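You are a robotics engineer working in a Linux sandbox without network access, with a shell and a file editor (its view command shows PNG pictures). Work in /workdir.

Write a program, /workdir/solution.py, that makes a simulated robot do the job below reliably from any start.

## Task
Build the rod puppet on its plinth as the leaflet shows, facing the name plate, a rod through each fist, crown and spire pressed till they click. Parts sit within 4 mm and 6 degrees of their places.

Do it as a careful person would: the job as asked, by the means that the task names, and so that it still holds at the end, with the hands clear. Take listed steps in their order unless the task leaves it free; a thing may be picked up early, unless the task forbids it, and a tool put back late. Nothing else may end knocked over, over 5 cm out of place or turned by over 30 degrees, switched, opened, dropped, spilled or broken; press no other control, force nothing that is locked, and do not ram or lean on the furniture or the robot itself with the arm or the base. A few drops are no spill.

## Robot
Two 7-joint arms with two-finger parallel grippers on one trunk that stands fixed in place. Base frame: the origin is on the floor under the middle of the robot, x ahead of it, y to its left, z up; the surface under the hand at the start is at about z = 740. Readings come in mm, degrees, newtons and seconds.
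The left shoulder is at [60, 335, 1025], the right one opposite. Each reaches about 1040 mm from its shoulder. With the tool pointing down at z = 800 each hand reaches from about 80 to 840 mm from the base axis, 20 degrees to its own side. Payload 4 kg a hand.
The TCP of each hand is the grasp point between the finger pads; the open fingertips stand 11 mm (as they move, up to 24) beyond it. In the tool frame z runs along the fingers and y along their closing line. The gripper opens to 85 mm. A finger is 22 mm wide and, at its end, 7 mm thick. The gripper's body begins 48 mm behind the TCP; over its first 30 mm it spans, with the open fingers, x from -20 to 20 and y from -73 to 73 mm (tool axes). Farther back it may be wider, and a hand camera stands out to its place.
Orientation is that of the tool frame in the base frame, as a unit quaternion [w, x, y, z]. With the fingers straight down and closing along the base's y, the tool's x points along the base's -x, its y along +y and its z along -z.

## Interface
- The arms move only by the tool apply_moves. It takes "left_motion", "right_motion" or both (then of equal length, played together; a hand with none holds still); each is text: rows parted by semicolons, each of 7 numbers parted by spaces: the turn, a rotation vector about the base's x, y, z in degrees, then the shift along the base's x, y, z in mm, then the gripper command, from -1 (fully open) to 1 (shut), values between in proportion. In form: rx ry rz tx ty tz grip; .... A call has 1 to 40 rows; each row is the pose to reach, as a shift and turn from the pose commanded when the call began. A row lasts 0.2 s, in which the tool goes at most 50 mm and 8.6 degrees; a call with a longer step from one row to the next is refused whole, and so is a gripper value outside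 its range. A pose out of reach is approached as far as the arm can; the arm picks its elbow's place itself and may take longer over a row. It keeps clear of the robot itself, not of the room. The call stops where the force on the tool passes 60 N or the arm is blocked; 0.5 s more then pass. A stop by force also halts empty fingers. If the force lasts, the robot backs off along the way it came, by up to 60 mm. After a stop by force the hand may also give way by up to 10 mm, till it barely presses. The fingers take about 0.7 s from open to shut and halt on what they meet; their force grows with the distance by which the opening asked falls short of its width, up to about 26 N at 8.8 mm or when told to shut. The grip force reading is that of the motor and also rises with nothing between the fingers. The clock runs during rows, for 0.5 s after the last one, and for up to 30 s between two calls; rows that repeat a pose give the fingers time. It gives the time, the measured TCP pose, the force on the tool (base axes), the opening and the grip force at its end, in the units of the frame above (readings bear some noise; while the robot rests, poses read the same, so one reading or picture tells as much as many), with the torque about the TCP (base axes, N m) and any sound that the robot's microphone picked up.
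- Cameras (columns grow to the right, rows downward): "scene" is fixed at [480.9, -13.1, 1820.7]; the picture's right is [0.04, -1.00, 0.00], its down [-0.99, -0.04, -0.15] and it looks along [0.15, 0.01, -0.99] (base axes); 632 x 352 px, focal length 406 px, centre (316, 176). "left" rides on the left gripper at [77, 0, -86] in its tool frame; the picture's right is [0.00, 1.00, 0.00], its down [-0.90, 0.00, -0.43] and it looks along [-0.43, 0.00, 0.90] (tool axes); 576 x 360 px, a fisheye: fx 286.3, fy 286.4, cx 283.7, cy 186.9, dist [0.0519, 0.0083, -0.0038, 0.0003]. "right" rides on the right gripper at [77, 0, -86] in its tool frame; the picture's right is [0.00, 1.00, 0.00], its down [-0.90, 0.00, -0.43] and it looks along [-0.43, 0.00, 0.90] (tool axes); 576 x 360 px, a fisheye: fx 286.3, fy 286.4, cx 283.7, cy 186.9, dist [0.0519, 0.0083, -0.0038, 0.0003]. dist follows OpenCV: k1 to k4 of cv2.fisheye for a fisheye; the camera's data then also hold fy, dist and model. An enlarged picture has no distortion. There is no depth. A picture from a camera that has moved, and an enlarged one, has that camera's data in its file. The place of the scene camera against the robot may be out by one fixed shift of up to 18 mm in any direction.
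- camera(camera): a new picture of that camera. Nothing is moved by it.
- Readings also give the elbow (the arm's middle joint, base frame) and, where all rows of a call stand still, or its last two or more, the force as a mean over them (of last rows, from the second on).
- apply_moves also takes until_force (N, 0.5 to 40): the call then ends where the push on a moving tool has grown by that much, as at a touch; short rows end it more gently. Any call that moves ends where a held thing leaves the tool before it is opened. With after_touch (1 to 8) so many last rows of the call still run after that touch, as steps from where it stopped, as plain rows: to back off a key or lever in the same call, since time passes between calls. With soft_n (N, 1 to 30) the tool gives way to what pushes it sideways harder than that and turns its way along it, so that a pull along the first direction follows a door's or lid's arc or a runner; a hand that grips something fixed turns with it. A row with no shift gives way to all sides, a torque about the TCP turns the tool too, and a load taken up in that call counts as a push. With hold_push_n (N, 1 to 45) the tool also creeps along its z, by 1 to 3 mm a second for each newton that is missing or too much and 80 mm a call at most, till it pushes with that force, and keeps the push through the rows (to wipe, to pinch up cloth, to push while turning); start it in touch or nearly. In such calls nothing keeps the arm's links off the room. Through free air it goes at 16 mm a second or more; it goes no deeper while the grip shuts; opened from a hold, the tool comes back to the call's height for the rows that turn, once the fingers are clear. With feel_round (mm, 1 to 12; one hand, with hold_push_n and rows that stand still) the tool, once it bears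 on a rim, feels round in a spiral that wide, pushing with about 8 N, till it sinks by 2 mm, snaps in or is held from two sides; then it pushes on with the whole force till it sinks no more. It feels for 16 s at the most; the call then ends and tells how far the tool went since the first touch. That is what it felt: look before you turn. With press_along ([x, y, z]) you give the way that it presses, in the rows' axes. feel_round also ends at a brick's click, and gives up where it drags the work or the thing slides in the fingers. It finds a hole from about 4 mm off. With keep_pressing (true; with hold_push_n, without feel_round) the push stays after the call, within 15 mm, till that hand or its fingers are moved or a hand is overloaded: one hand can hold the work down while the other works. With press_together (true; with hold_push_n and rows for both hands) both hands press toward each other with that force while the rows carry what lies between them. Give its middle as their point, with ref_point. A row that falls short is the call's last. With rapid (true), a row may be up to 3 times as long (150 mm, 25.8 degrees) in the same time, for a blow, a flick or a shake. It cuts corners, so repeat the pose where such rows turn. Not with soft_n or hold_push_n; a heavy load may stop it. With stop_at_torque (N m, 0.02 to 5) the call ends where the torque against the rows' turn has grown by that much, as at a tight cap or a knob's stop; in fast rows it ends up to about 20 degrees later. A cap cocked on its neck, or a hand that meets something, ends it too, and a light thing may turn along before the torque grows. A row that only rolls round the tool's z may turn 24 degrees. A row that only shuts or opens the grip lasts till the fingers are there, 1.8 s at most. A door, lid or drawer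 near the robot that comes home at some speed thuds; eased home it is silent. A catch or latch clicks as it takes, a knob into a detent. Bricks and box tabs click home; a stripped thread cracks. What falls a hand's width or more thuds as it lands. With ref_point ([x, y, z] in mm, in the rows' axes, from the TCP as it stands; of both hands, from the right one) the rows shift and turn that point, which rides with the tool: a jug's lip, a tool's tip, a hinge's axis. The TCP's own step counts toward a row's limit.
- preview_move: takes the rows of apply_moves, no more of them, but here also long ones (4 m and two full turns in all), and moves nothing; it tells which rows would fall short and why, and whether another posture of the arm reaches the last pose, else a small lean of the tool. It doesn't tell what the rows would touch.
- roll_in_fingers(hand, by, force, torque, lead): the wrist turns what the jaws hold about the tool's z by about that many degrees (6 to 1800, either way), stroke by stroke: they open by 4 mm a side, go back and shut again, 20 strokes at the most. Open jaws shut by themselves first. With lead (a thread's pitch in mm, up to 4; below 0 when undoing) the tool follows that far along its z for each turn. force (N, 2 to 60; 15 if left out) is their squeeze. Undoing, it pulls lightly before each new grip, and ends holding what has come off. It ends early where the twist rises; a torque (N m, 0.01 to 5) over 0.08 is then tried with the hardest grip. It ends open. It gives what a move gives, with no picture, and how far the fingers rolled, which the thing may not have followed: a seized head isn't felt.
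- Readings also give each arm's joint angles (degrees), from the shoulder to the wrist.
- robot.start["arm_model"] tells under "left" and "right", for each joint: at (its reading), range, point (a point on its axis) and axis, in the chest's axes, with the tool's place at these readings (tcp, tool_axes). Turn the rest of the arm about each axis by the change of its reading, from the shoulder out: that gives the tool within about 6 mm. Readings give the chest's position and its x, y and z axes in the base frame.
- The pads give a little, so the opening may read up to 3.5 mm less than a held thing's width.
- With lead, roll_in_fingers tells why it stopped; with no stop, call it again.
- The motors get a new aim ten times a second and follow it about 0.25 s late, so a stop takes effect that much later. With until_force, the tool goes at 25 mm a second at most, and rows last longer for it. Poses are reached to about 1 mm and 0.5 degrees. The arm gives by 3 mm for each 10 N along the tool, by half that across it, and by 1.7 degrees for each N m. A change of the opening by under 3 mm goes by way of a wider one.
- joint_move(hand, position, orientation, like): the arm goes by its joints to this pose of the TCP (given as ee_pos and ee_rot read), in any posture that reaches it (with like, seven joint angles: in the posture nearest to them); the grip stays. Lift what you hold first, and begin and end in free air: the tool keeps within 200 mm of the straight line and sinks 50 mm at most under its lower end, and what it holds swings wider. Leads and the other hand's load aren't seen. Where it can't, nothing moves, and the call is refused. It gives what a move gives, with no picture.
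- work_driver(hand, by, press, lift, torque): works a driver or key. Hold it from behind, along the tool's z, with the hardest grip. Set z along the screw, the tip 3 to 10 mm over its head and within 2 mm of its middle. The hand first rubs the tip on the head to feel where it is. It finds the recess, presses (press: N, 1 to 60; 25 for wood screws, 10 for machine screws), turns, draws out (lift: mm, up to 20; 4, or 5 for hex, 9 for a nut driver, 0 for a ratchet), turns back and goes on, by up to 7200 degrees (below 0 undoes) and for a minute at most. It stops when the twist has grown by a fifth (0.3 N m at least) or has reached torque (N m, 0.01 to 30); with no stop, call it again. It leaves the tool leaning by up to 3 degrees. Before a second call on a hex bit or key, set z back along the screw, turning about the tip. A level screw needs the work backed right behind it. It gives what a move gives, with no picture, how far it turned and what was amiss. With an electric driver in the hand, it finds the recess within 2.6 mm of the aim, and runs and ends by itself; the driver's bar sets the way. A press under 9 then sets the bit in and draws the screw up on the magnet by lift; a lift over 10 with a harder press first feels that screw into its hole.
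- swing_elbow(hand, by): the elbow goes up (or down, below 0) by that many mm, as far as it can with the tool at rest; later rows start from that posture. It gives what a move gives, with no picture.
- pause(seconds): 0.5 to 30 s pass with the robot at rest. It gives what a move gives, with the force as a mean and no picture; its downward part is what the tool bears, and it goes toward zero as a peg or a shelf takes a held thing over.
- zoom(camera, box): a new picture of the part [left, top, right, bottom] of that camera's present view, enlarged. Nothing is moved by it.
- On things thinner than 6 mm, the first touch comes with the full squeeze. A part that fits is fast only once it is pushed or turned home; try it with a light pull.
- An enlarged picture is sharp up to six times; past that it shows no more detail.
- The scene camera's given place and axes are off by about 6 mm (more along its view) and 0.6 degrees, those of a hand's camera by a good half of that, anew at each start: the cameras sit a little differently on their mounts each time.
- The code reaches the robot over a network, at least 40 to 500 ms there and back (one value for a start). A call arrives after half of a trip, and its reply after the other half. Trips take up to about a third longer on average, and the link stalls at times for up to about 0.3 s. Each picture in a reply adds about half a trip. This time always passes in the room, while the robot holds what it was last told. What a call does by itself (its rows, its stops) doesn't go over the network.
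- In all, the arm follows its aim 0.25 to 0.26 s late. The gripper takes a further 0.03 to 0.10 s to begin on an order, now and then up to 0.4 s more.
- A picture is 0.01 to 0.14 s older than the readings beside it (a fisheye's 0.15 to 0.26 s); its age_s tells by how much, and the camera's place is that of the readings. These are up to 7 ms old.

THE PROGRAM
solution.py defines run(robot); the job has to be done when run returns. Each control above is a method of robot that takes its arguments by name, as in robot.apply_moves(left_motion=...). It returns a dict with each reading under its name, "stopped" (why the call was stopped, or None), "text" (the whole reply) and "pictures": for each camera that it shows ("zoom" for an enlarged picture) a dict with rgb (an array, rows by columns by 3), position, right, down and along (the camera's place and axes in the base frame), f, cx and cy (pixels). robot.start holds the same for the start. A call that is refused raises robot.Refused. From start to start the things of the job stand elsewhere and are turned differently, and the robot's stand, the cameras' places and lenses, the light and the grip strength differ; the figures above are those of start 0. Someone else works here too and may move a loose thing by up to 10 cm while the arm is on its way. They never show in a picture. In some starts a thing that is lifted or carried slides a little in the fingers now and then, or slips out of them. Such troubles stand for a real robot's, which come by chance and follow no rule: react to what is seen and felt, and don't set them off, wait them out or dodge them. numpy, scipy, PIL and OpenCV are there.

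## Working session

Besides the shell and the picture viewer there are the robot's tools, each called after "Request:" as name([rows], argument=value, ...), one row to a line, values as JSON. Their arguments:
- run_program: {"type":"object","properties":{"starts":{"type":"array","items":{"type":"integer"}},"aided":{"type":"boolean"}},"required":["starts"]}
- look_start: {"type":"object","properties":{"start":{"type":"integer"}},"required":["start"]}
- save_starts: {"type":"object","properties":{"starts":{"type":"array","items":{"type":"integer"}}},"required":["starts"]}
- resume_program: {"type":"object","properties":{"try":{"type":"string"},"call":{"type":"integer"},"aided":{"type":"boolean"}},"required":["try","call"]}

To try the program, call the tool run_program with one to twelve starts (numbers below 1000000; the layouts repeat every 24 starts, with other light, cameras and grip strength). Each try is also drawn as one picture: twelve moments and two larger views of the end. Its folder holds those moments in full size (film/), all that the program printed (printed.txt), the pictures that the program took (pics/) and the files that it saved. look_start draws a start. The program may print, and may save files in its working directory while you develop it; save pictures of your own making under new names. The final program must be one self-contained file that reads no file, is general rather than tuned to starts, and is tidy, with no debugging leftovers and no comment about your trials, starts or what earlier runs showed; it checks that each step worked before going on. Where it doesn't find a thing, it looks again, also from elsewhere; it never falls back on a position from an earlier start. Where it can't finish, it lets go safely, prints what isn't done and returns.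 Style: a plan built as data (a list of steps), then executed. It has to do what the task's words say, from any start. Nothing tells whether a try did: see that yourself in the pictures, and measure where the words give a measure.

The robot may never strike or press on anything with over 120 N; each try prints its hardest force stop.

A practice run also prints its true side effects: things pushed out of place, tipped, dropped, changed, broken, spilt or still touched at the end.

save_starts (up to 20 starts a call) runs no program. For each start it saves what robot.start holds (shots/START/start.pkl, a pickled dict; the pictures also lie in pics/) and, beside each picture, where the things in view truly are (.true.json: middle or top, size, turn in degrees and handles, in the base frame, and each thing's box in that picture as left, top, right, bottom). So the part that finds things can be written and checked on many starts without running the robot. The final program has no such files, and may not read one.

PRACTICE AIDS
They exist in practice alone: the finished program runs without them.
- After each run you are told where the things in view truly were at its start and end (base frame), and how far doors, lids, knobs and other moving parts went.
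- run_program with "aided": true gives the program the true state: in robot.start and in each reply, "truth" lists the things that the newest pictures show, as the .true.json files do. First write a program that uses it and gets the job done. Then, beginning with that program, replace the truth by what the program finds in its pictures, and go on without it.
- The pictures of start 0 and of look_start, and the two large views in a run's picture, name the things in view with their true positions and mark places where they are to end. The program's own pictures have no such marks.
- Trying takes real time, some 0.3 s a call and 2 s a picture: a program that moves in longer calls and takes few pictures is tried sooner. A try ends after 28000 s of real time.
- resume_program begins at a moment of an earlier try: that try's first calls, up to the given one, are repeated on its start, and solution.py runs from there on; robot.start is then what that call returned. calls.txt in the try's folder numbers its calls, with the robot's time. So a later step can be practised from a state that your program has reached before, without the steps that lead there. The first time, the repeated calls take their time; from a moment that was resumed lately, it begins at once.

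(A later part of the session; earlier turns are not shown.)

```bash
cd /workdir; ls; ls src dev runs | head -150; wc -l src/*.py
```

```text
__pycache__
dev
pics
runs
shots
solution.py
src
start0
dev:
all.py
arms.py
base.py
build.sh
c1.py
c2.py
c3.py
collect_base.py
collect_survey.py
colour_feat.pkl
colour_rows.pkl
colour_views.pkl
common.py
dev.json
ed.py
exp1.py
exp1r.py
fake.py
found_15.pkl
found_17.pkl
found_19.pkl
g.py
grips.py
hist.py
kin_test.py
lib.py
log.sh
m0.png
m1.png
m1.py
m2.png
m2.py
m3.png
mont.py
ortho.py
par.sh
real.py
rect.py
refine.py
replay.py
scatter.py
show_parts.py
showpart.py
smoke.py
survey_poses.pkl
sv.py
sve.py
t.png
t.py
t1.py
t10.py
t11.py
t12.py
t13.py
t14.py
t15.py
t16.py
t17.py
t18.py
t19.py
t2.png
t2.py
t20.py
t21.py
t22.py
t23.py
t24.py
t25.py
t26.py
t27.py
t28.py
t29.py
t3.py
t30.py
t31.py
t4.py
t5.py
t6.py
t7.py
t8.py
t9.py
t_12.png
t_15.png
t_17.png
t_19.png
tail.py
tile.py
v.py

runs:
002_start1
004_start0
005_start0
006_start2
007_start2
008_start2
008_start3
008_start4
008_start5
009_start11
009_start19
009_start2
009_start23
009_start8
009_start9
010_start15
010_start19
011_start0
011_start10
011_start12
011_start14
011_start17
011_start3
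011_start9
012_start19
012_start9
013_start19
013_start9
014_start19
014_start9
015_start5
015_start9
016_start3
016_start9
017_start0
017_start11
017_start2
017_start23
017_start8
017_start9
020_start2
020_start9
021_start25
021_start27
021_start29
021_start33
021_start41
021_start44
022_start33
023_start48
023_start52
023_start54
023_start55
023_start58
023_start60
023_start61
024_start62
024_start63
024_start64
    21 src/00_head.py
    85 src/10_geom.py
   170 src/20_shapes.py
   103 src/25_models.py
    76 src/30_kin.py
   364 src/40_vision.py
   188 src/45_search.py
    79 src/50_room.py
   298 src/55_hand.py
   258 src/60_scene.py
   177 src/65_grasps.py
    63 src/90_plan.py
   642 src/95_work.py
  2524 total
```

```bash
cd /workdir; cat src/00_head.py src/10_geom.py src/20_shapes.py src/25_models.py
```

```text
"""Builds the rod puppet on its plinth, in the order of the leaflet.

The job is the list PLAN at the end of this file.  Every step finds its part by fitting a model of
it to pictures of the hand cameras, plans a grasp that is clear and in reach at both ends, lines the
part up under the eyes of both hands, feels it home and checks in new pictures that it sits.

Lengths are in mm, angles in degrees, forces in N.  A pose is a 4 x 4 matrix.
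"""
import contextlib
import itertools
import math
from dataclasses import dataclass, field
from functools import cached_property, lru_cache

import cv2
import numpy as np
from scipy import ndimage
from scipy.sparse.csgraph import dijkstra
from scipy.spatial import ConvexHull
from scipy.spatial.transform import Rotation


# ---------------------------------------------------------------------------------------- geometry

X, Y, Z = np.eye(3)
norm = np.linalg.norm


def unit(v):
    v = np.asarray(v, float)
    return v / np.sqrt(np.einsum("...i,...i->...", v, v) + 1e-24)[..., None]


def rot(vector):
    """Rotation matrices of rotation vectors."""
    return Rotation.from_rotvec(vector, degrees=True).as_matrix()


def rotvec(matrix):
    return Rotation.from_matrix(matrix).as_rotvec(degrees=True)


def pose(position=(0, 0, 0), rotation=np.eye(3)):
    position, rotation = np.asarray(position, float), np.asarray(rotation, float)
    T = np.zeros(np.broadcast_shapes(position.shape[:-1], rotation.shape[:-2]) + (4, 4))
    T[..., :3, :3], T[..., :3, 3], T[..., 3, 3] = rotation, position, 1
    return T


def inv(T):
    back = np.swapaxes(T[..., :3, :3], -1, -2)
    return pose(-(back @ T[..., :3, 3:])[..., 0], back)


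def place(T, points):
    """Points of a frame in the outer frame; a stack of poses gives a stack of results."""
    points = np.asarray(points, float)
    shift = T[..., :3, 3] if points.ndim == 1 else T[..., None, :3, 3]
    return points @ np.swapaxes(T[..., :3, :3], -1, -2) + shift


def shifted(T, by):
    return pose(T[..., :3, 3] + by, T[..., :3, :3])


def turned(T, vector, about):
    """The pose turned by a rotation vector about a point."""
    R = rot(vector)
    return pose(about - R @ about, R) @ T


def axes_from(z, y):
    """Rotations with this z axis and a y axis as near to y as can be."""
    z = unit(z)
    x = unit(np.cross(y, z))
    return np.stack([x, np.cross(z, x), z * np.ones_like(x)], -1)


def swing(a, b):
    """The shortest rotation vector that turns direction a into direction b."""
    across = np.cross(a, b)
    if norm(across) < 1e-9:
        across = 1e-9 * np.cross(a, [0.6, 0.48, 0.64])
    return across / norm(across) * math.degrees(math.atan2(norm(across), np.dot(a, b)))


def angle(a, b):
    return np.degrees(np.arccos(np.clip(np.sum(unit(a) * unit(b), -1), -1, 1)))


def heading(azimuth, elevation=0.0):
    a, e = np.radians(azimuth), np.radians(elevation)
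    return np.stack(np.broadcast_arrays(np.cos(e) * np.cos(a), np.cos(e) * np.sin(a), np.sin(e)), -1)


def between(A, B, shares):
    """Poses on the straight way from A to B."""
    shares = np.asarray(shares, float)[:, None]
    turn = rot(shares * rotvec(B[:3, :3] @ A[:3, :3].T))
    return pose(A[:3, 3] + shares * (B[:3, 3] - A[:3, 3]), turn @ A[:3, :3])


def gap(A, B):
    """Distance and angle between two poses."""
    return norm(A[:3, 3] - B[:3, 3]), norm(rotvec(A[:3, :3] @ B[:3, :3].T))


# ------------------------------------------------------------------------------- models of the things

TABLE_Z = 740.0
BLUE, WOOD, RED, GOLD, GREEN, WHITE, BLACK, BROWN, CANE, SEEN = (1 << i for i in range(10))

_angles = np.linspace(0, 2 * np.pi, 48, endpoint=False)
CIRCLE = np.stack([np.cos(_angles), np.sin(_angles)], 1)
SQUARE = np.array([[1, 1], [-1, 1], [-1, -1], [1, -1.0]])


def stack(section, levels, colour, at=np.eye(4)):
    """A solid of scaled copies of a section.  A level is (z, half width[, half depth[, y]]).  The colour
    is one for all, one for each band between levels, or a function of x, y and z."""
    levels = np.array([(*level, level[-1], 0)[:4] if len(level) == 2 else (*level, 0)[:4] for level in levels], float)
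    levels = np.vstack([levels[0] * [1, 0, 0, 1], levels, levels[-1] * [1, 0, 0, 1]])
    rings = levels[:, None, :1] * Z + levels[:, None, 3:] * Y + (section * levels[:, None, 1:3]) @ [X, Y]
    if callable(colour):
        return place(at, rings), colour(*np.moveaxis(rings[:-1] + rings[1:], -1, 0) / 2)
    bands = np.pad(np.broadcast_to(colour, len(levels) - 3), 1, "edge")
    return place(at, rings), np.repeat(bands[:, None], len(section), 1)


def lathe(levels, colour, x=0.0, y=0.0):
    return stack(CIRCLE, levels, colour, pose([x, y, 0]))


def block(x, y, half_x, half_y, bottom, top, colour):
    return stack(SQUARE, [(bottom, half_x, half_y), (top, half_x, half_y)], colour, pose([x, y, 0]))


def limb(a, b, radius_a, radius_b, colour):
    """A tapered rod with round ends."""
    a, b = np.array(a, float), np.array(b, float)
    arc = np.radians([80, 60, 40, 20, 0])
    levels = [(-radius_a * np.sin(t), radius_a * np.cos(t)) for t in arc]
    levels += [(norm(b - a) + radius_b * np.sin(t), radius_b * np.cos(t)) for t in arc[::-1]]
    return stack(CIRCLE[::2], levels, colour, pose(a, rot(swing(Z, unit(b - a)))))


def flat_below(solid):
    return np.maximum(solid[0], [-np.inf, -np.inf, 0]), solid[1]


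def drum(bottom, top, radius, fillet):
    """Levels of a cylinder with rounded rims."""
    arc = np.radians([0, 30, 60, 90])
    return ([(bottom + fillet * (1 - np.cos(t)), radius - fillet * (1 - np.sin(t))) for t in arc]
            + [(top - fillet * (1 - np.cos(t)), radius - fillet * (1 - np.sin(t))) for t in arc[::-1]])


def tenon(half_x, half_y, length, colour=WOOD):
    return stack(SQUARE, [(-length, half_x - 1, half_y - 1), (2 - length, half_x, half_y), (1, half_x, half_y)], colour)


def hole(section, x, y, z, half_x, half_y=None, facing=1):
    """The rim of a hole in a level face that looks up (1) or down (-1)."""
    rim = np.c_[section * [half_x, half_y or half_x] + [x, y], np.full(len(section), z)]
    return np.vstack([rim, rim[:1]]), np.tile(facing * Z, (len(rim), 1))


def paint(solid, spots):
    """A painted line on an upright solid of round section, through spots given as (degrees from its front, z)."""
    rings = solid[0][1:-1]
    spots = np.vstack([np.linspace(a, b, 4, endpoint=False) for a, b in zip(spots, spots[1:])] + [spots[-1]])
    cells = [np.interp(spots[:, 1], rings[:, 0, 2], np.arange(len(rings))), (spots[:, 0] - 90) / 7.5]
    line = np.stack([ndimage.map_coordinates(rings[..., k], cells, order=1, mode="grid-wrap") for k in range(3)], 1)
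    return line, unit(line[1:] * [1, 1, 0])


class Shape:
    """A rigid thing's edges, coloured surface and distance field, in its own frame."""

    def __init__(self, solids, lines=(), cell=1.0):
        self.solids, self.lines, self.cell = solids, lines, cell
        corners = np.vstack([rings.reshape(-1, 3) for rings, _ in solids])
        self.low, self.high = corners.min(0), corners.max(0)
        self.centre = (self.low + self.high) / 2
        self.radius = norm(corners - self.centre, axis=1).max()
        self.bulk = ConvexHull(corners).area
        self.round = all(np.ptp(norm(rings[..., :2], axis=-1), axis=1).max() < 1e-6 and rings.shape[1] > 4
                         for rings, _ in solids)
        self.landmarks = np.outer([self.low[2], self.high[2]], Z) if self.round else corners[::len(corners) // 11]

    @staticmethod
    def _faces(rings):
        after = np.roll(rings, -1, 1)
        return np.cross(after[1:] - rings[:-1], rings[1:] - after[:-1]) / 2

    @cached_property
    def edges(self):
        """Short pieces of edge: middle, run, the normals of both faces, whether it shows as a line
        inside the outline, and its colour."""
        found = []

        def add(a, b, n1, n2, colour, painted):
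            colour, painted = (np.broadcast_to(v, a.shape[:-1]).ravel() for v in (colour, painted))
            a, b, n1, n2 = (v.reshape(-1, 3) for v in (a, b, n1, n2))
            bend = np.sum(n1 * n2, 1)
            keep = ((bend < 0.9999) | painted) & (norm(b - a, axis=1) > 1e-3)
            found.append(np.c_[a, b, n1, n2, (bend < 0.72) | painted, colour][keep])

        for rings, colours in self.solids:
            normals = unit(self._faces(rings))
            add(rings[1:-1], np.roll(rings, -1, 1)[1:-1], normals[:-1], normals[1:],
                colours[:-1] | colours[1:], (colours[:-1] & colours[1:] == 0).all(1, keepdims=True))
            add(rings[:-1], rings[1:], np.roll(normals, 1, 1), normals, colours, False)
        for line, normals in self.lines:
            add(line[:-1], line[1:], normals, normals, 0, True)
        found = np.vstack(found)
        counts = np.ceil(norm(found[:, 3:6] - found[:, :3], axis=1) / self.cell).astype(int)
        share = np.concatenate([(np.arange(n) + 0.5) for n in counts])[:, None]
        found = np.repeat(found, counts, 0)
        run = (found[:, 3:6] - found[:, :3]) / np.repeat(counts, counts)[:, None]
        return (found[:, :3] + share * run, run, found[:, 6:9], found[:, 9:12],
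                found[:, 12] > 0, found[:, 13].astype(int))

    @cached_property
    def _skin(self):
        """Random points, normals and colours, evenly and densely spread over every solid."""
        rng, rows = np.random.default_rng(0), []
        for rings, colours in self.solids:
            faces = self._faces(rings)
            area = norm(faces, axis=-1)
            picks = rng.choice(area.size, int(area.sum() * 9 / self.cell ** 2), p=area.ravel() / area.sum())
            i, j = np.divmod(picks, area.shape[1])
            k = (j + 1) % area.shape[1]
            w0, w1 = (norm(rings[n, k] - rings[n, j], axis=1) for n in (i, i + 1))
            r, s = rng.random((2, len(i)))
            t = (r * (w0 + w1) / (w0 + np.sqrt(w0 ** 2 + r * (w1 ** 2 - w0 ** 2))))[:, None]
            near, far = ((1 - s[:, None]) * rings[n, j] + s[:, None] * rings[n, k] for n in (i, i + 1))
            rows.append(np.c_[(1 - t) * near + t * far, unit(faces[i, j]), colours[i, j]])
        return rng.permutation(np.vstack(rows))

    @cached_property
    def _field(self):
        origin = self.low - 12 * self.cell
        size = np.ceil((self.high - origin) / self.cell).astype(int) + 13
        points = self._skin[:, :3]
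        cells = tuple(np.rint((points - origin) / self.cell).astype(int).T)
        owner = np.full(size, -1, np.int32)
        owner[cells] = np.arange(len(points))
        nearest = owner[tuple(ndimage.distance_transform_edt(owner < 0, return_distances=False, return_indices=True))]
        grid = origin + self.cell * np.moveaxis(np.indices(size), 0, -1)
        distance = norm(grid - points[nearest], axis=-1)
        distance[owner >= 0] = 0
        inside = ndimage.binary_erosion(ndimage.binary_fill_holes(owner >= 0), np.ones((3, 3, 3)))
        return origin, np.where(inside, -distance - self.cell, distance).astype(np.float32)

    def distance(self, points):
        """Distance of points from the surface; negative inside."""
        origin, values = self._field
        cells = np.clip(np.rint((points - origin) / self.cell), 0, np.array(values.shape) - 1).astype(int)
        near = values[cells[..., 0], cells[..., 1], cells[..., 2]]
        beyond = norm(points - origin - cells * self.cell, axis=-1)
        return np.where(beyond > self.cell, np.hypot(near, beyond) + 0.3 * np.minimum(near, beyond), near)

    @cached_property
    def surface(self):
        """Points, normals and colours of the outer surface, in random order."""
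        skin = self._skin[:20000]
        skin = skin[self.distance(skin[:, :3]) > -0.5]
        return skin[:, :3], skin[:, 3:6], skin[:, 6].astype(int)

    @cached_property
    def cloud(self):
        """Surface points about 4 mm apart."""
        points = self.surface[0]
        return points[np.unique(np.rint(points / (4 * self.cell)), axis=0, return_index=True)[1]]


# The puppet's frame has its origin on the plinth at the centre hole and its back towards +y.  A part's
# origin is where it rests on the part below: the foot of its bore or the root of its tenon.

SHOULDER, ELBOW, FIST = np.array([28, 0, 53.2]), np.array([44, 0, -30.0]), np.array([0, -50, 0.0])
WING_SLOT = np.array([0, 30, 39.8])
TRAY_HEIGHT = 20.0

PLINTH = Shape([block(0, -14, 98, 66, -30, 0, BROWN), block(0, -80, 28, 0.4, -23.5, -6.5, GOLD | CANE | BLACK)],
               [hole(CIRCLE, 0, 0, 0, 5.4), hole(CIRCLE, 72, -50, 0, 3.5), hole(CIRCLE, -72, -50, 0, 3.5)], cell=2)

CENTRE_ROD = Shape([lathe([(0, 3.4), (3, 4.9), (221, 4.9), (224, 3.4)], CANE)])

HAND_ROD = Shape([lathe([(0, 1.5), (3, 3), (179, 3)], CANE),
                  lathe([(177.3, 4.2), (179.2, 6.5), (196.7, 6.5), (201, 3)], RED)])

SKIRT = Shape([lathe([(0, 33), (2, 34), (30, 29.5), (93, 20.1), (95, 19.3)], WHITE | WOOD | CANE | BROWN)],
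              [hole(CIRCLE, 0, 0, 95, 5.6), hole(CIRCLE, 0, 0, 0, 5.6, facing=-1)])

BELT = Shape([lathe([(0, 19.1), (2, 21.1), (12, 21.1), (14, 19.1)], RED)],
             [hole(CIRCLE, 0, 0, 14, 5.4), hole(CIRCLE, 0, 0, 0, 5.4, facing=-1)])

COLLAR = Shape([lathe([(0, 16.2), (0.7, 16.8), (8, 16.8), (11, 13)], GOLD)],
               [hole(CIRCLE, 0, 0, 11, 5.4), hole(CIRCLE, 0, 0, 0, 5.4, facing=-1)])

TORSO = Shape([stack(np.sign(CIRCLE) * abs(CIRCLE) ** 0.82,
                     [(0, 17, 13), (8, 16.7, 12.7), (16, 17.8, 12.8), (23, 22.1, 13.7), (29, 27.4, 14.5), (35, 33.9, 15.1),
                      (42, 37.6, 15.3), (48, 37.8, 14.4), (52.5, 37.1, 13.2), (SHOULDER[2], 36.5, 12.6)],
                     lambda x, y, z: np.where((y < 0) & (z - 2 * abs(x) > 22), GREEN | WHITE | GOLD, GREEN)),
               lathe([(52, 13), (59.3, 13), (60, 12.5)], GREEN | WHITE),
               block(0, 23.5, 10, 13.5, 22, WING_SLOT[2], GREEN)],
              [hole(CIRCLE, 0, 0, 60, 5.4), hole(CIRCLE, 0, 0, 0, 5.4, facing=-1), hole(SQUARE, *WING_SLOT, 6.5, 3.2),
               hole(SQUARE, *SHOULDER, 3.4), hole(SQUARE, *SHOULDER * [-1, 1, 1], 3.4)])

_wing_half = np.array([(13.4, 0), (20.6, 4), (29.3, 11), (35.2, 19), (40.7, 29), (44.3, 39), (45.1, 49), (43.5, 52.3),
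                       (41.3, 53.3), (36, 54), (33.4, 58.4), (32.7, 63), (31, 68), (29, 68.9), (24, 68), (16.5, 73),
                       (13.3, 78), (6.7, 86)])
WING = Shape([stack(np.vstack([_wing_half, [0, 92.3], _wing_half[::-1] * [-1, 1]]) - [0, 40],
                    [(-4, 0.975), (-3.7, 0.993), (-2.9, 1), (2.9, 1), (3.7, 0.993), (4, 0.975)],
                    [GOLD | RED | GREEN] + [GOLD] * 3 + [GOLD | RED | GREEN], pose([0, 0, 40], rot(X * 90))),
              tenon(6, 2.5, 14)])


def _hair(x, y, z):
    beyond = np.degrees(np.arctan2(abs(x), -y)) - np.interp(z, [14, 16, 20, 30, 42, 48, 52], [220, 132, 107, 85, 68, 47, -40])
    return np.where(beyond > -8, BLACK, 0) | np.where((beyond < 8) | (z > 56.5), WHITE, 0)


_skull = stack(CIRCLE, [(0, 9.7), (0.5, 10), (11, 10), (14, 10.2, 12.2, -1.8), (17, 11.1, 14.4, -3), (21, 13.2, 18.4, -1.5),
                        (27, 16, 20.3, 0.8), (34, 17.8, 20.2, 2), (41, 18.2, 19.9, 1), (48, 17.8, 18.9, 0.5),
                        (53, 16.3, 17.5, 0.3), (56, 14.8, 16, 0.1)], _hair)
_features = [[(0, 50.2), (25, 48.5), (47, 48), (60, 45.5), (68, 41), (72, 33), (76, 30)],
             [(102, 27), (107, 20), (132, 16), (180, 15)],
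             [(11, 36), (21, 38.3), (32, 39.4), (57, 39.6), (42, 36.3), (27, 35.2), (11, 36)],
             [(0, 22.8), (15, 23), (36, 22.4), (28, 20), (15, 18.6), (0, 18.4)]]
HEAD = Shape([_skull,
              limb([0, -17.8, 37], [0, -24.9, 27.2], 2, 2.4, WHITE),
              *(limb([x, 3.3, 33], [x, 3.3, 26.8], 3, 3, BLACK | GOLD) for x in (-16.6, 16.6)),
              lathe([(55, 4.5), (64, 4.5), (66, 3.2)], WOOD)],
             [hole(CIRCLE, 0, 0, 0, 5.3, facing=-1),
              *(paint(_skull, np.multiply(line, [side, 1])) for side in (-1, 1) for line in _features)])

CROWN = Shape([lathe([(0, 18.5), (1.5, 21), (7, 21), (9.2, 19), (16, 19.4), (22, 18), (27, 13.5), (30, 8.5)],
                     [GOLD] + [GOLD | RED] * 5 + [GOLD]),
               lathe([(29, 3.5), (37, 3.5), (39, 2.3)], WOOD)],
              [hole(CIRCLE, 0, 0, 0, 4.8, facing=-1)])

SPIRE = Shape([lathe([(0, 9), (10, 9), (12.5, 6.4), (17, 7.4), (24, 4.3), (32, 1.1)], RED)])

UPPER_ARM = Shape([flat_below(limb([0, 0, 4.8], [17.2, 0, 4.4], 7.8, 7, GREEN)),
                   limb([17.2, 0, 4.4], [21.7, 0, -11], 7, 6.2, GREEN),
                   lathe(drum(-17, -11, 7.7, 1), GOLD, x=22.3),
                   limb([23.2, 0, -17], [28.1, 0, -37.7], 6, 6.1, WHITE),
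                   limb([28.1, 0, -37.7], [38, 0, -37.7], 6.1, 5.4, WHITE),
                   lathe(drum(ELBOW[2] - 15, ELBOW[2], 8.5, 1.3), WHITE, x=ELBOW[0]),
                   tenon(3, 3, 14)],
                  [hole(SQUARE, *ELBOW, 3.4), hole(SQUARE, *ELBOW - 15 * Z, 3.4, facing=-1)])

FOREARM = Shape([lathe(drum(0, 13, 8, 2), WHITE),
                 limb([0, -2, 6.5], [0, -40, 6.5], 6.3, 4.7, WHITE),
                 stack(CIRCLE, drum(33, 38.7, 6.2, 1), GOLD, pose([0, 0, 6.5], rot(X * 90))),
                 lathe(drum(1.5, 11.5, 9, 2.3), WHITE, y=FIST[1]),
                 *(limb([3.9 * k, -58, 7.2], [4.4 * k, 3.7 * abs(k) - 66.5, 9], 2, 1.5, WHITE) for k in (-1.2, -0.4, 0.4, 1.2)),
                 tenon(3, 3, 14)],
                [hole(CIRCLE, *FIST + 11.5 * Z, 5.2), hole(CIRCLE, *FIST + 1.5 * Z, 5.2, facing=-1)])

BODY_TRAY = Shape([block(0, 0, 115, 70, 0, TRAY_HEIGHT, WOOD),
                   lathe([(19, 13), (62, 13), (62, 5.6), (TRAY_HEIGHT, 5.6)], WOOD, 85, 42)], cell=2)

LIMB_TRAY = Shape([block(0, 0, 115, 85, 0, TRAY_HEIGHT, WOOD),
                   *(lathe([(19, 10), (59, 10), (59, 3.6), (TRAY_HEIGHT, 3.6)], WOOD, x, 62) for x in (-85, -20)),
                   *(stack(SQUARE, [(19, 7), (top, 7), (top, 3.5), (top - 15, 3.5)], WOOD, pose([x, y, 0]))
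                     for x, y, top in ((-85, 0, 37.5), (-25, 0, 37.5), (38, 45, 72), (38, -35, 72)))], cell=1.5)

LEAFLET = Shape([stack(np.array([(0, 0), (210, 0), (150, 263), (0, 6.0)]), [(-210, 1), (210, 1)], WHITE,
                       pose(rotation=np.stack([Y, Z, X], 1)))], cell=5)

# The places for the parts on their trays.
HOMES = {CENTRE_ROD: (BODY_TRAY, [(85, 42, 20)]), TORSO: (BODY_TRAY, [(-61, -37, 20)]),
         WING: (BODY_TRAY, [(-65, 42, 20)]), HEAD: (BODY_TRAY, [(44, -38, 20)]),
         HAND_ROD: (LIMB_TRAY, [(-85, 62, 20), (-20, 62, 20)]),
         FOREARM: (LIMB_TRAY, [(-85, 0, 37.5), (-25, 0, 37.5)]),
         UPPER_ARM: (LIMB_TRAY, [(38, 45, 72), (38, -35, 72)])}
```

```bash
cd /workdir; cat src/30_kin.py src/40_vision.py
```

```text
# -------------------------------------------------------------------------------------- kinematics

UPPER_LINK, LOWER_LINK, WRIST_TO_TCP = 420.8, 314.4, 309.6
SWIVELS = np.arange(-60, 101, 10.0)


def _spin(axis, degrees):
    """Rotations about the y (1) or z (2) axis."""
    c, s = np.cos(np.radians(degrees)), np.sin(np.radians(degrees))
    i, j = (axis + 1) % 3, (axis + 2) % 3
    R = np.zeros(np.shape(degrees) + (3, 3))
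    R[..., axis, axis], R[..., i, i], R[..., j, j], R[..., j, i], R[..., i, j] = 1, c, c, s, -s
    return R


def _zyz(R):
    return np.degrees(np.stack([np.arctan2(R[..., 1, 2], R[..., 0, 2]),
                                np.arccos(np.clip(R[..., 2, 2], -1, 1)),
                                np.arctan2(R[..., 2, 1], -R[..., 2, 0])], -1))


def wrap(degrees):
    return (degrees + 180) % 360 - 180


class Chain:
    """An arm as ball shoulder, hinged elbow and ball wrist: near enough to plan postures with."""

    def __init__(self, model, chest):
        points, axes = np.array(model["point"]), np.array(model["axis"])
        self.shoulder = np.array([*points[0, :2], 0.0]) + chest
        self.outward = np.sign(points[0, 1])
        self.limits = np.array(model["range"])
        along = {0: Z, 2: points[3] - points[1], 4: points[5] - points[3], 6: points[6] - points[5]}
        self.signs = np.array([np.sign(axes[i] @ along[i]) if i in along else 1 for i in range(7)])
        self.flange = np.eye(3)
        bare = self.forward(np.array(model["at"]))[0][:3, :3]
        self.flange = rot(Z * round(rotvec(bare.T @ np.array(model["tool_axes"]).T)[2] / 90) * 90)

    def forward(self, q):
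        """Tool pose, elbow and wrist at these joint angles."""
        a = q * self.signs
        R = _spin(2, a[..., 0]) @ _spin(1, a[..., 1]) @ _spin(2, a[..., 2])
        elbow = self.shoulder + UPPER_LINK * R[..., 2]
        R = R @ _spin(1, a[..., 3])
        wrist = elbow + LOWER_LINK * R[..., 2]
        R = R @ _spin(2, a[..., 4]) @ _spin(1, a[..., 5]) @ _spin(2, a[..., 6]) @ self.flange
        return pose(wrist + WRIST_TO_TCP * R[..., 2], R), elbow, wrist

    def postures(self, T):
        """Joint angles [..., posture, 7] for every elbow swivel and either bend of the wrist."""
        T = T[..., None, :, :]
        span = T[..., :3, 3] - WRIST_TO_TCP * T[..., :3, 2] - self.shoulder
        d = np.clip(norm(span, axis=-1, keepdims=True), 150, UPPER_LINK + LOWER_LINK - 0.01)
        along = unit(span)
        up = unit(Z - along * along[..., 2:])
        side = np.cross(up, along) * self.outward
        foot = (UPPER_LINK ** 2 - LOWER_LINK ** 2 + d ** 2) / (2 * d)
        swivel = np.radians(SWIVELS)[:, None]
        elbow = foot * along + np.sqrt(UPPER_LINK ** 2 - foot ** 2) * (np.cos(swivel) * up + np.sin(swivel) * side)
        fore = d * along - elbow
        hinge = np.cross(elbow, fore)
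        wrist = _zyz(np.swapaxes(axes_from(fore, hinge), -1, -2) @ T[..., :3, :3] @ self.flange.T)
        q = np.concatenate([_zyz(axes_from(elbow, hinge)), angle(elbow, fore)[..., None], wrist], -1)
        flipped = q * [1, 1, 1, 1, 1, -1, 1] + [0, 0, 0, 0, 180, 0, 180]
        return wrap(np.concatenate([q, flipped], -2) * self.signs)

    def strain(self, q):
        """0 for an easy posture, growing towards joint limits and singular postures; inf past them."""
        room = np.minimum(q - self.limits[:, 0], self.limits[:, 1] - q)
        cost = np.sum(np.clip(1 - room / [25, 20, 25, 30, 30, 20, 30], 0, None) ** 2, -1) * 3
        cost += 4 * np.clip(1 - abs(q[..., 5]) / 40, 0, None) ** 2 + 3 * np.clip(1 - q[..., 1] / 25, 0, None) ** 2
        cost += 2 * (q[..., 4] / 150) ** 4 + 8 * np.clip(1 - q[..., 3] / 45, 0, None) ** 2
        return np.where(room.min(-1) < 5, np.inf, cost)


# ------------------------------------------------------------------------------------------ vision

@dataclass(eq=False)
class Body:
    """A thing in the room; its pose is None while it isn't known."""
    name: str
    shape: Shape
    pose: np.ndarray = None

    @property
    def centre(self):
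        return place(self.pose, self.shape.centre)

    def distance(self, points):
        return self.shape.distance((points - self.pose[:3, 3]) @ self.pose[:3, :3])


def camera_pose(picture):
    R = np.stack([picture["right"], picture["down"], picture["along"]], 1)
    return pose(picture["position"], Rotation.from_matrix(R).as_matrix())


def to_pixels(lens, eye, points):
    """Pixel indices of points in a camera with this lens at this pose."""
    T = inv(eye).astype(points.dtype)
    x, y, z = T[:3, :3] @ points.reshape(-1, 3).T + T[:3, 3:]
    if lens.get("model") == "fisheye":
        r = np.sqrt(x * x + y * y + 1e-12)
        t = np.arctan2(r, z)
        k1, k2, k3, k4 = map(float, lens["dist"])
        s = np.minimum(t, 1.5) ** 2
        scale = t * (1 + s * (k1 + s * (k2 + s * (k3 + s * k4)))) / r
    else:
        scale = 1 / np.maximum(z, 1e-3)
    return np.stack([lens["cx"] - 0.5 + lens["f"] * x * scale,
                     lens["cy"] - 0.5 + lens.get("fy", lens["f"]) * y * scale], -1).reshape(*points.shape[:-1], 2)


# Each colour as a line from its lit to its shaded look: log red/green, log green/blue and log
# brightness, all against those of the table top.
PALETTE = [(BLUE, (0, 0, 0.2), (0.03, 0.03, -0.7)), (WOOD, (0.26, 0.37, 0.55), (0.33, 0.5, -0.4)),
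           (RED, (0.55, 0.11, 0.35), (1.0, 0.16, -0.2)), (RED, (0.9, 0.12, -0.9), (1.35, 0.25, -0.3)),
           (GOLD, (0.31, 0.62, 0.45), (0.42, 1.3, 0)), (GOLD, (0.38, 0.8, -0.4), (0.5, 1.3, -0.5)),
           (GREEN, (-0.08, 0.22, -0.1), (-0.28, 0.4, -0.6)), (GREEN, (-0.18, 0.35, -0.8), (0.12, 0.56, -0.9)),
           (WHITE, (0.16, 0.17, 0.75), (0.27, 0.35, -0.15)), (BLACK, (0.17, 0.12, -0.45), (0.22, 0.2, -1.4)),
           (BROWN, (0.48, 0.3, 0), (0.64, 0.6, -0.4)), (BROWN, (0.55, 0.35, -0.7), (0.7, 0.55, -1.1)),
           (CANE, (0.28, 0.48, 0.4), (0.37, 0.7, -0.5))]


def tone(rgb):
    r, g, b = np.moveaxis(np.log(np.asarray(rgb, np.float32) + 8), -1, 0)
    return np.stack([r - g, g - b, (r + g + b) / 3], -1)


def colour_table(table_tone):
    """For every rgb // 4, the colours that it may be under the light that gives the table this tone."""
    scale = np.array([0.05, 0.07, 0.3], np.float32)
    tones = tone(np.indices((64,) * 3).reshape(3, -1).T * 4 + 1.5) / scale
    misses = []
    for _, lit, shaded in PALETTE:
        logs = (table_tone + np.linspace(lit, shaded, 30)) @ [[2 / 3, -1 / 3, -1 / 3], [1 / 3, 1 / 3, -2 / 3], [1, 1, 1]]
        looks = tone(np.minimum(np.exp(logs) - 8, 254)) / scale
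        misses.append(np.sqrt(abs(np.sum(tones ** 2, 1) + np.min(np.sum(looks ** 2, 1)[:, None] - 2 * looks @ tones.T, 0))))
    likely = np.array(misses) < np.minimum(np.min(misses, 0) + 0.7, 5)
    bits = np.array([colour for colour, _, _ in PALETTE], np.uint16)[:, None]
    return (np.bitwise_or.reduce(likely * bits) | np.uint16(SEEN)).reshape(64, 64, 64)


class View:
    """A picture with its camera and the spheres of the robot that stood in its way."""

    def __init__(self, picture, camera, screens):
        self.lens, self.rgb, self.camera = picture, picture["rgb"], camera
        self.size = np.array(self.rgb.shape[1::-1])
        self.given = camera_pose(picture)
        self.pose = self.given @ camera.correction
        corner = angle(self.ray([-0.5, -0.5]), self.ray(self.size / 2)) + 8
        rays = screens[:, :3] - self.eye
        spans = np.degrees(np.arcsin(np.minimum(screens[:, 3] / norm(rays, axis=1), 1)))
        self.screens = screens[angle(rays, self.ray(self.size / 2)) < corner + spans]

    @property
    def eye(self):
        return self.pose[:3, 3]

    def ray(self, pixel):
        """The rough direction in which a pixel looks."""
        offset = (np.asarray(pixel) - [self.lens["cx"], self.lens["cy"]]) / self.lens["f"]
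        depth = norm(offset) / np.tan(norm(offset) + 1e-9) if self.lens.get("model") == "fisheye" else 1
        return self.pose[:3, :3] @ unit([*offset, depth + 1e-9])

    def project(self, points):
        return to_pixels(self.lens, self.pose, points)

    def holds(self, pixels, border=0):
        inside = (pixels >= border) & (pixels <= self.size - 1 - border)
        return inside[..., 0] & inside[..., 1]

    def table_tones(self):
        spots = np.stack(np.meshgrid(np.arange(520, 880, 12), np.arange(-520, 450, 12), TABLE_Z), -1).reshape(-1, 3)
        pixels = np.rint(self.project(spots)).astype(int)
        columns, rows = pixels[self.holds(pixels)].T
        return tone(self.rgb[rows, columns])

    @cached_property
    def colours(self):
        """The colours that each pixel may be; 0 where the robot covers it."""
        r, g, b = np.moveaxis(cv2.GaussianBlur(self.rgb, (0, 0), 0.7) // 4, -1, 0)
        colours = self.camera.colour_table[r, g, b]
        for x, y, z, radius in self.screens:
            ray = np.array([x, y, z]) - self.eye
            if angle(ray, self.pose[:3, 2]) + math.degrees(radius / norm(ray)) < 80:
                rim = self.project(np.array([x, y, z]) + 1.1 * radius * CIRCLE[::4] @ axes_from(ray, [0.6, 0.48, 0.64]).T[:2])
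                cv2.fillConvexPoly(colours, np.rint(rim).astype(np.int32), 0)
        return colours

    def colours_without(self, bodies):
        """The pixels' colours, but 0 where one of these bodies accounts for them.  Wood only loses
        its colour, as other things may lie on it; the printed leaflet may show any colour."""
        covered = np.zeros(self.colours.shape, np.uint16)
        for body in bodies:
            for rings, colours in body.shape.solids:
                corners = place(body.pose, rings.reshape(-1, 3))
                own = SEEN if body.shape is LEAFLET else int(np.bitwise_or.reduce(colours, None))
                if body.shape is LEAFLET:
                    corners = place(body.pose, LEAFLET.cloud)
                corners = corners[angle(corners - self.eye, self.pose[:3, 2]) < 70]
                if len(corners) > 2:
                    hull = cv2.convexHull(np.rint(self.project(corners)).astype(np.int32))
                    x, y, width, height = cv2.boundingRect(hull)
                    patch = covered[max(y - 3, 0):max(y + height + 3, 0), max(x - 3, 0):max(x + width + 3, 0)]
                    if patch.size:
                        solid, hull = np.zeros_like(patch), hull - [max(x - 3, 0), max(y - 3, 0)]
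                        patch |= cv2.polylines(cv2.fillConvexPoly(solid, hull, own), [hull], True, own, 4)
        wooden = covered & (WOOD | BROWN)
        return (self.colours & ~wooden) * (self.colours & (covered ^ wooden) == 0)


def sample(image, pixels):
    """The image's values at the nearest pixels; 0 outside."""
    flat = np.clip(pixels, -9, 2000).astype(np.float32).reshape(-1, pixels.shape[-2], 2)
    return np.concatenate([cv2.remap(image, flat[i:i + 30000], None, cv2.INTER_NEAREST)
                           for i in range(0, len(flat), 30000)]).reshape(pixels.shape[:-1])


def hidden(points, eye, bodies, screens, graze=0.1):
    """Which of the points a body or a sphere (x, y, z, radius) hides from the eye."""
    rays, length = unit(eye - points), norm(eye - points, axis=1)
    covered = np.zeros(len(points), bool)
    if len(screens):
        centres = screens[:, :3] - eye
        along = -rays @ centres.T
        covered = np.any((np.sum(centres ** 2, 1) - along ** 2 < screens[:, 3] ** 2)
                         & (along > 0) & (along < length[:, None] + 0.5 * screens[:, 3]), 1)
    for body in bodies:
        centre, reach = body.centre - eye, body.shape.radius + graze
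        along = length + rays @ centre
        live = np.flatnonzero(~covered & (along > -reach) & (centre @ centre - (rays @ centre) ** 2 < reach ** 2))
        gone = np.maximum(along[live] - reach, 0)
        while len(live):
            free = body.distance(points[live] + gone[:, None] * rays[live])
            hit = free < graze
            covered[live[hit]] = True
            gone = gone + np.maximum(free, 0.7 * body.shape.cell)
            on = ~hit & (gone < np.minimum(along[live] + reach, length[live]))
            live, gone = live[on], gone[on]
    return covered


def outline(body, view, bodies, count=350):
    """Points on the edges of a body that show in a view, their outward normals across the line of
    sight, their colours, and the length of edge that each stands for."""
    middle, run, n1, n2, line, colour = body.shape.edges
    sight = unit(place(inv(body.pose), view.eye) - middle)
    a, b = np.einsum("ij,ij->i", n1, sight), np.einsum("ij,ij->i", n2, sight)
    rim = a * b < 0
    pick = np.flatnonzero(rim | line & (np.minimum(a, b) > 0.02))
    pick = pick[view.holds(view.project(place(body.pose, middle[pick])), 4)]
    if len(pick) < 5:
        return (), (), (), 0
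    length = np.cumsum(norm(np.cross(run[pick], sight[pick]), axis=1))
    pick = pick[np.unique(np.searchsorted(length, (np.arange(count) + 0.5) * length[-1] / count))]
    outward = unit(n1[pick] + n2[pick])
    across = unit(np.cross(run[pick], sight[pick]))
    across *= np.where(np.sum(across * outward, 1) < 0, -1, 1)[:, None]
    off = np.where(rim[pick, None], across, outward + 0.5 * sight[pick]) * 1.5 * body.shape.cell
    seen = pick[keep := ~hidden(place(body.pose, middle[pick] + off), view.eye, bodies, view.screens)]
    return (place(body.pose, middle[seen]), across[keep] @ body.pose[:3, :3].T,
            np.where(rim[seen], colour[seen], 0), length[-1] / len(pick))


GAMMA = 1.8
LIGHT = (np.arange(256, dtype=np.float32) / 255) ** GAMMA


def smooth(rows, width):
    return cv2.GaussianBlur(rows, (2 * math.ceil(2.5 * width) + 1, 1), width, borderType=cv2.BORDER_REPLICATE)


class Probe:
    """The edge strengths of a picture along short lines across a body's outline."""
    SAMPLES = 81

    def __init__(self, body, view, bodies, reach):
        self.points, self.normals, colours, self.piece = outline(body, view, bodies)
        if not len(self.points):
            return
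        self.pixels, self.rim = view.project(self.points), colours > 0
        self.across = view.project(self.points + self.normals) - self.pixels
        run = unit(view.project(self.points + np.cross(self.normals, unit(view.eye - self.points))) - self.pixels)
        pixel = 1 / np.median(norm(self.across, axis=1))
        self.blur = max(0.15, 0.8 * pixel)
        self.offsets = np.linspace(-1, 1, self.SAMPLES) * (max(reach, 4 * self.blur) + 3 * self.blur)
        self.step = self.offsets[1] - self.offsets[0]
        lines = self.pixels[:, None] + self.offsets[:, None] * self.across[:, None]
        light = sum(LIGHT[cv2.remap(view.rgb, (lines + k * run[:, None]).astype(np.float32), None, cv2.INTER_LINEAR,
                                    borderMode=cv2.BORDER_REPLICATE)] for k in (-2.2, -0.7, 0.7, 2.2)) / 4
        width = max(1.2 * pixel / self.step, 0.8)
        slope = np.gradient(smooth(light, width), axis=1) * 2.5 * math.hypot(width, 0.9 * pixel / self.step)
        r, g, b = np.moveaxis(slope / (GAMMA * (smooth(light, 4 * width) + 0.05)), -1, 0)
        self.slope = np.sqrt(((r + g + b) / 3) ** 2 + 0.45 * ((r - g) ** 2 + (g - b) ** 2 + (b - r) ** 2))
        self.strength = self.slope / (self.slope + 0.12)
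        own = (sample(view.colours, lines) & colours[:, None] > 0).astype(np.float32)
        span = max(1, round(1.5 * self.blur / self.step))
        own = np.pad(ndimage.uniform_filter1d(own, 2 * span + 1, axis=1), ((0, 0), (2 * span, 2 * span)), "edge")
        within, without = own[:, :self.SAMPLES], own[:, -self.SAMPLES:]
        self.fitting = np.where(colours[:, None] > 0, 0.25 + 0.75 * within * (1 - 0.5 * without), 0.7)

    def levers(self, about):
        """How far each point moves along its normal for a shift (mm) and a turn (degrees)."""
        return np.c_[self.normals, np.radians(np.cross(self.points - about, self.normals))]

    def peaks(self, width):
        """For each line the offset and strength of the likeliest edge."""
        s = self.slope
        is_peak = (s[:, 1:-1] >= s[:, :-2]) & (s[:, 1:-1] > s[:, 2:])
        merit = is_peak * (self.strength * self.fitting)[:, 1:-1] / (1 + (self.offsets[1:-1] / width) ** 2)
        rows, k = np.arange(len(s)), merit.argmax(1) + 1
        a, b, c = s[rows, k - 1], s[rows, k], s[rows, k + 1]
        offset = self.offsets[k] + self.step * np.clip((a - c) / (2 * np.minimum(a - 2 * b + c, -1e-9)), -1, 1)
        trust = np.clip((b - 0.025) / 0.1, 0, 1) * np.minimum(1.6 * self.fitting[rows, k], 1)
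        return offset, trust * is_peak[rows, k - 1]


@dataclass
class Fit:
    """How well a fitted body matches the pictures: the share of its outline that lies on edges, the
    length of outline in sight, and the information on its shift and turn about its centre.  'errors'
    are its rows of a square root of the covariance of all that was fitted together."""
    match: float
    length: float
    information: np.ndarray
    errors: np.ndarray
    centre: np.ndarray

    def errors_at(self, point):
        return self.errors[:3] + lever(point - self.centre) @ self.errors[3:]


def lever(arm):
    """The matrix that tells how a small turn moves the end of an arm."""
    return np.radians(np.cross(np.eye(3), arm)).T


def nudged(T, change, about):
    return shifted(turned(T, change[3:], about), change[:3])


def spread(shift, turn, axes=np.eye(3), arm=np.zeros(3)):
    """A square root of the covariance of a shift and a turn whose deviations lie along these axes,
    for a centre that lies at the end of an arm from the pivot."""
    return np.block([[axes * shift, lever(arm) @ axes * turn], [np.zeros((3, 3)), axes * turn]])


def coarse_fit(bodies, views, everything, root, rng):
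    """The shift and turn within a spread by which the bodies' outlines gather the most edge, and how much."""
    shape = bodies[0].shape
    reach = float(np.clip(2.5 * (norm(root[:3], 2) + 0.012 * shape.radius * norm(root[3:], 2)), 2, 6 + 6 * shape.cell))
    probes = [p for body in bodies for view in views if len((p := Probe(body, view, everything, reach)).points)]
    if not probes:
        return np.zeros(6), 0.0
    levers = np.vstack([p.levers(bodies[0].centre) / p.step for p in probes]) @ root
    strength = np.vstack([p.strength * p.fitting for p in probes])
    strength -= strength.mean(1, keepdims=True)
    strength[:, [0, -1]] = 0
    rows = np.arange(len(levers))[::max(1, len(levers) // 300)]
    tries = rng.normal(size=(1500, 6)) * rng.uniform(0.1, 1.2, (1500, 1))
    for blur, jitter in ((4, 0.35), (3, 0.2), (2, 0.1), (1, 0.05), (0.7, 0)):
        columns = np.clip(tries @ levers[rows].T + Probe.SAMPLES / 2, 0, Probe.SAMPLES - 1).astype(int)
        soft = smooth(ndimage.maximum_filter1d(strength[rows], int(blur + 1), axis=1), blur)
        score = soft[np.arange(len(rows)), columns].mean(1) - 0.002 * np.sum(tries ** 2, 1)
        best = tries[np.argsort(-score)[:25]]
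        tries = np.vstack([best, np.repeat(best, 30, 0) + jitter * rng.normal(size=(750, 6))])
    return root @ best[0], score.max()


def fit(spreads, views, others=(), play=0.5):
    """Fits the poses of bodies, each within its spread, to the edges in the views.  Every camera may
    be out of place by about the play, so that bodies seen together are placed truly against each other,
    and every outline may be swollen by about the blur."""
    bodies = list(spreads)
    everything = bodies + [b for b in others if b not in spreads]
    rng = np.random.default_rng(0)
    movers = bodies + list(views)
    pivots = [b.shape.centre for b in bodies] + [np.zeros(3)] * len(views)
    roots = [*spreads.values()] + [spread(play, 0.14 * play)] * len(views)
    starts, blocks = [m.pose for m in movers], np.arange(6 * len(movers)).reshape(-1, 6)
    for share in (1, 0.35):
        for body in bodies:
            body.pose = nudged(body.pose, coarse_fit([body], views, everything, spreads[body] * share, rng)[0], body.centre)
        for view in views if play > 1 else ():
            root = spread([play, play, 0], 0, axes_from(bodies[0].centre - view.eye, view.pose[:3, 1]))
            view.pose = shifted(view.pose, -coarse_fit(bodies, [view], everything, root * share, rng)[0][:3])
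    for width in (1.0, 0.6, 0.4, 0.3):
        H, g, tally = np.zeros((blocks.size,) * 2), np.zeros(blocks.size), np.zeros((len(bodies), 2))
        for mover, pivot, root, start, own in zip(movers, pivots, roots, starts, blocks):
            drift = np.r_[place(mover.pose, pivot) - place(start, pivot), rotvec(mover.pose[:3, :3] @ start[:3, :3].T)]
            H[np.ix_(own, own)] = np.linalg.inv(root @ root.T)
            g[own] = -H[np.ix_(own, own)] @ drift
        for (i, body), (k, view) in itertools.product(enumerate(bodies), enumerate(views, len(bodies))):
            probe = Probe(body, view, everything, 3 * width)
            if len(probe.points):
                tolerance = max(width, 1.5 * probe.blur)
                offset, trust = probe.peaks(tolerance)
                J = np.zeros((len(offset), len(g)))
                J[:, blocks[i]], J[:, blocks[k]] = probe.levers(body.centre), -probe.levers(view.eye)
                weight = trust / (1 + (offset / tolerance) ** 2) ** 2 * probe.piece / 6 / probe.blur ** 2
                swell, firmness = weight * probe.rim, weight @ probe.rim + probe.blur ** -2
                H += J.T @ (J * weight[:, None]) - np.outer(swell @ J, swell @ J) / firmness
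                g += J.T @ (offset * weight) - (swell @ J) * (swell @ offset) / firmness
                tally[i] += probe.piece * np.array([np.sum(trust * (abs(offset) < 0.3 + 1.5 * probe.blur)), len(trust)])
        for mover, pivot, change in zip(movers, pivots, np.linalg.solve(H, g).reshape(-1, 6)):
            mover.pose = nudged(mover.pose, change, place(mover.pose, pivot))
    for view, start in zip(views, starts[len(bodies):]):
        view.fitted, view.pose = view.pose, start
    errors = np.linalg.cholesky(np.linalg.inv(H))
    return {body: Fit(on_edges / max(length, 1e-9), length, H[np.ix_(own, own)], errors[own], body.centre)
            for body, (on_edges, length), own in zip(bodies, tally, blocks)}


def calibrate(body, sightings):
    """Sets the cameras' corrections and the pose of a level body so that they agree best with
    sightings, each a view and the pose and fit that the body had in that view alone."""
    cameras = list(dict.fromkeys(view.camera for view, _, _ in sightings))
    sigmas = np.r_[100, 100, 1.5, 0.1, 0.1, 30, np.tile(np.repeat([4, 0.5], 3), len(cameras))]
    prior = np.r_[0, 0, TABLE_Z - body.shape.low[2] - body.pose[2, 3], swing(body.pose[:3, 2], Z), np.concatenate(
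        [np.r_[-c.correction[:3, 3], -rotvec(c.correction[:3, :3])] for c in cameras])]
    rows = []
    for view, seen, found in sightings:
        J, R, sight = np.zeros((6, len(sigmas))), view.pose[:3, :3], body.centre - view.eye
        k = 6 + 6 * cameras.index(view.camera)
        J[:, :6], J[:, k:k + 6] = np.eye(6), -spread(1, 1, R, sight)
        miss = np.r_[place(seen, body.shape.centre) - body.centre, rotvec(seen[:3, :3] @ body.pose[:3, :3].T)]
        bias = spread(norm(sight) * np.array([5e-4, 5e-4, 3e-3]), [0.4, 0.4, 0.06], axes_from(sight, R[:, 1]))
        rows.append((J, miss, np.linalg.inv(np.linalg.inv(found.information) + bias @ bias.T)))
    change, trust = None, np.ones(len(rows))
    for _ in range(6):
        H = np.diag(sigmas ** -2.0) + sum(t * J.T @ W @ J for t, (J, _, W) in zip(trust, rows))
        change = np.linalg.solve(H, prior / sigmas ** 2 + sum(t * J.T @ W @ miss for t, (J, miss, W) in zip(trust, rows)))
        trust = np.array([1 / (1 + (J @ change - miss) @ W @ (J @ change - miss) / 12) for J, miss, W in rows])
    body.pose = nudged(body.pose, change[:6], body.centre)
    for camera, own in zip(cameras, change[6:].reshape(-1, 6)):
        camera.correction = camera.correction @ pose(own[:3], rot(own[3:]))
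```

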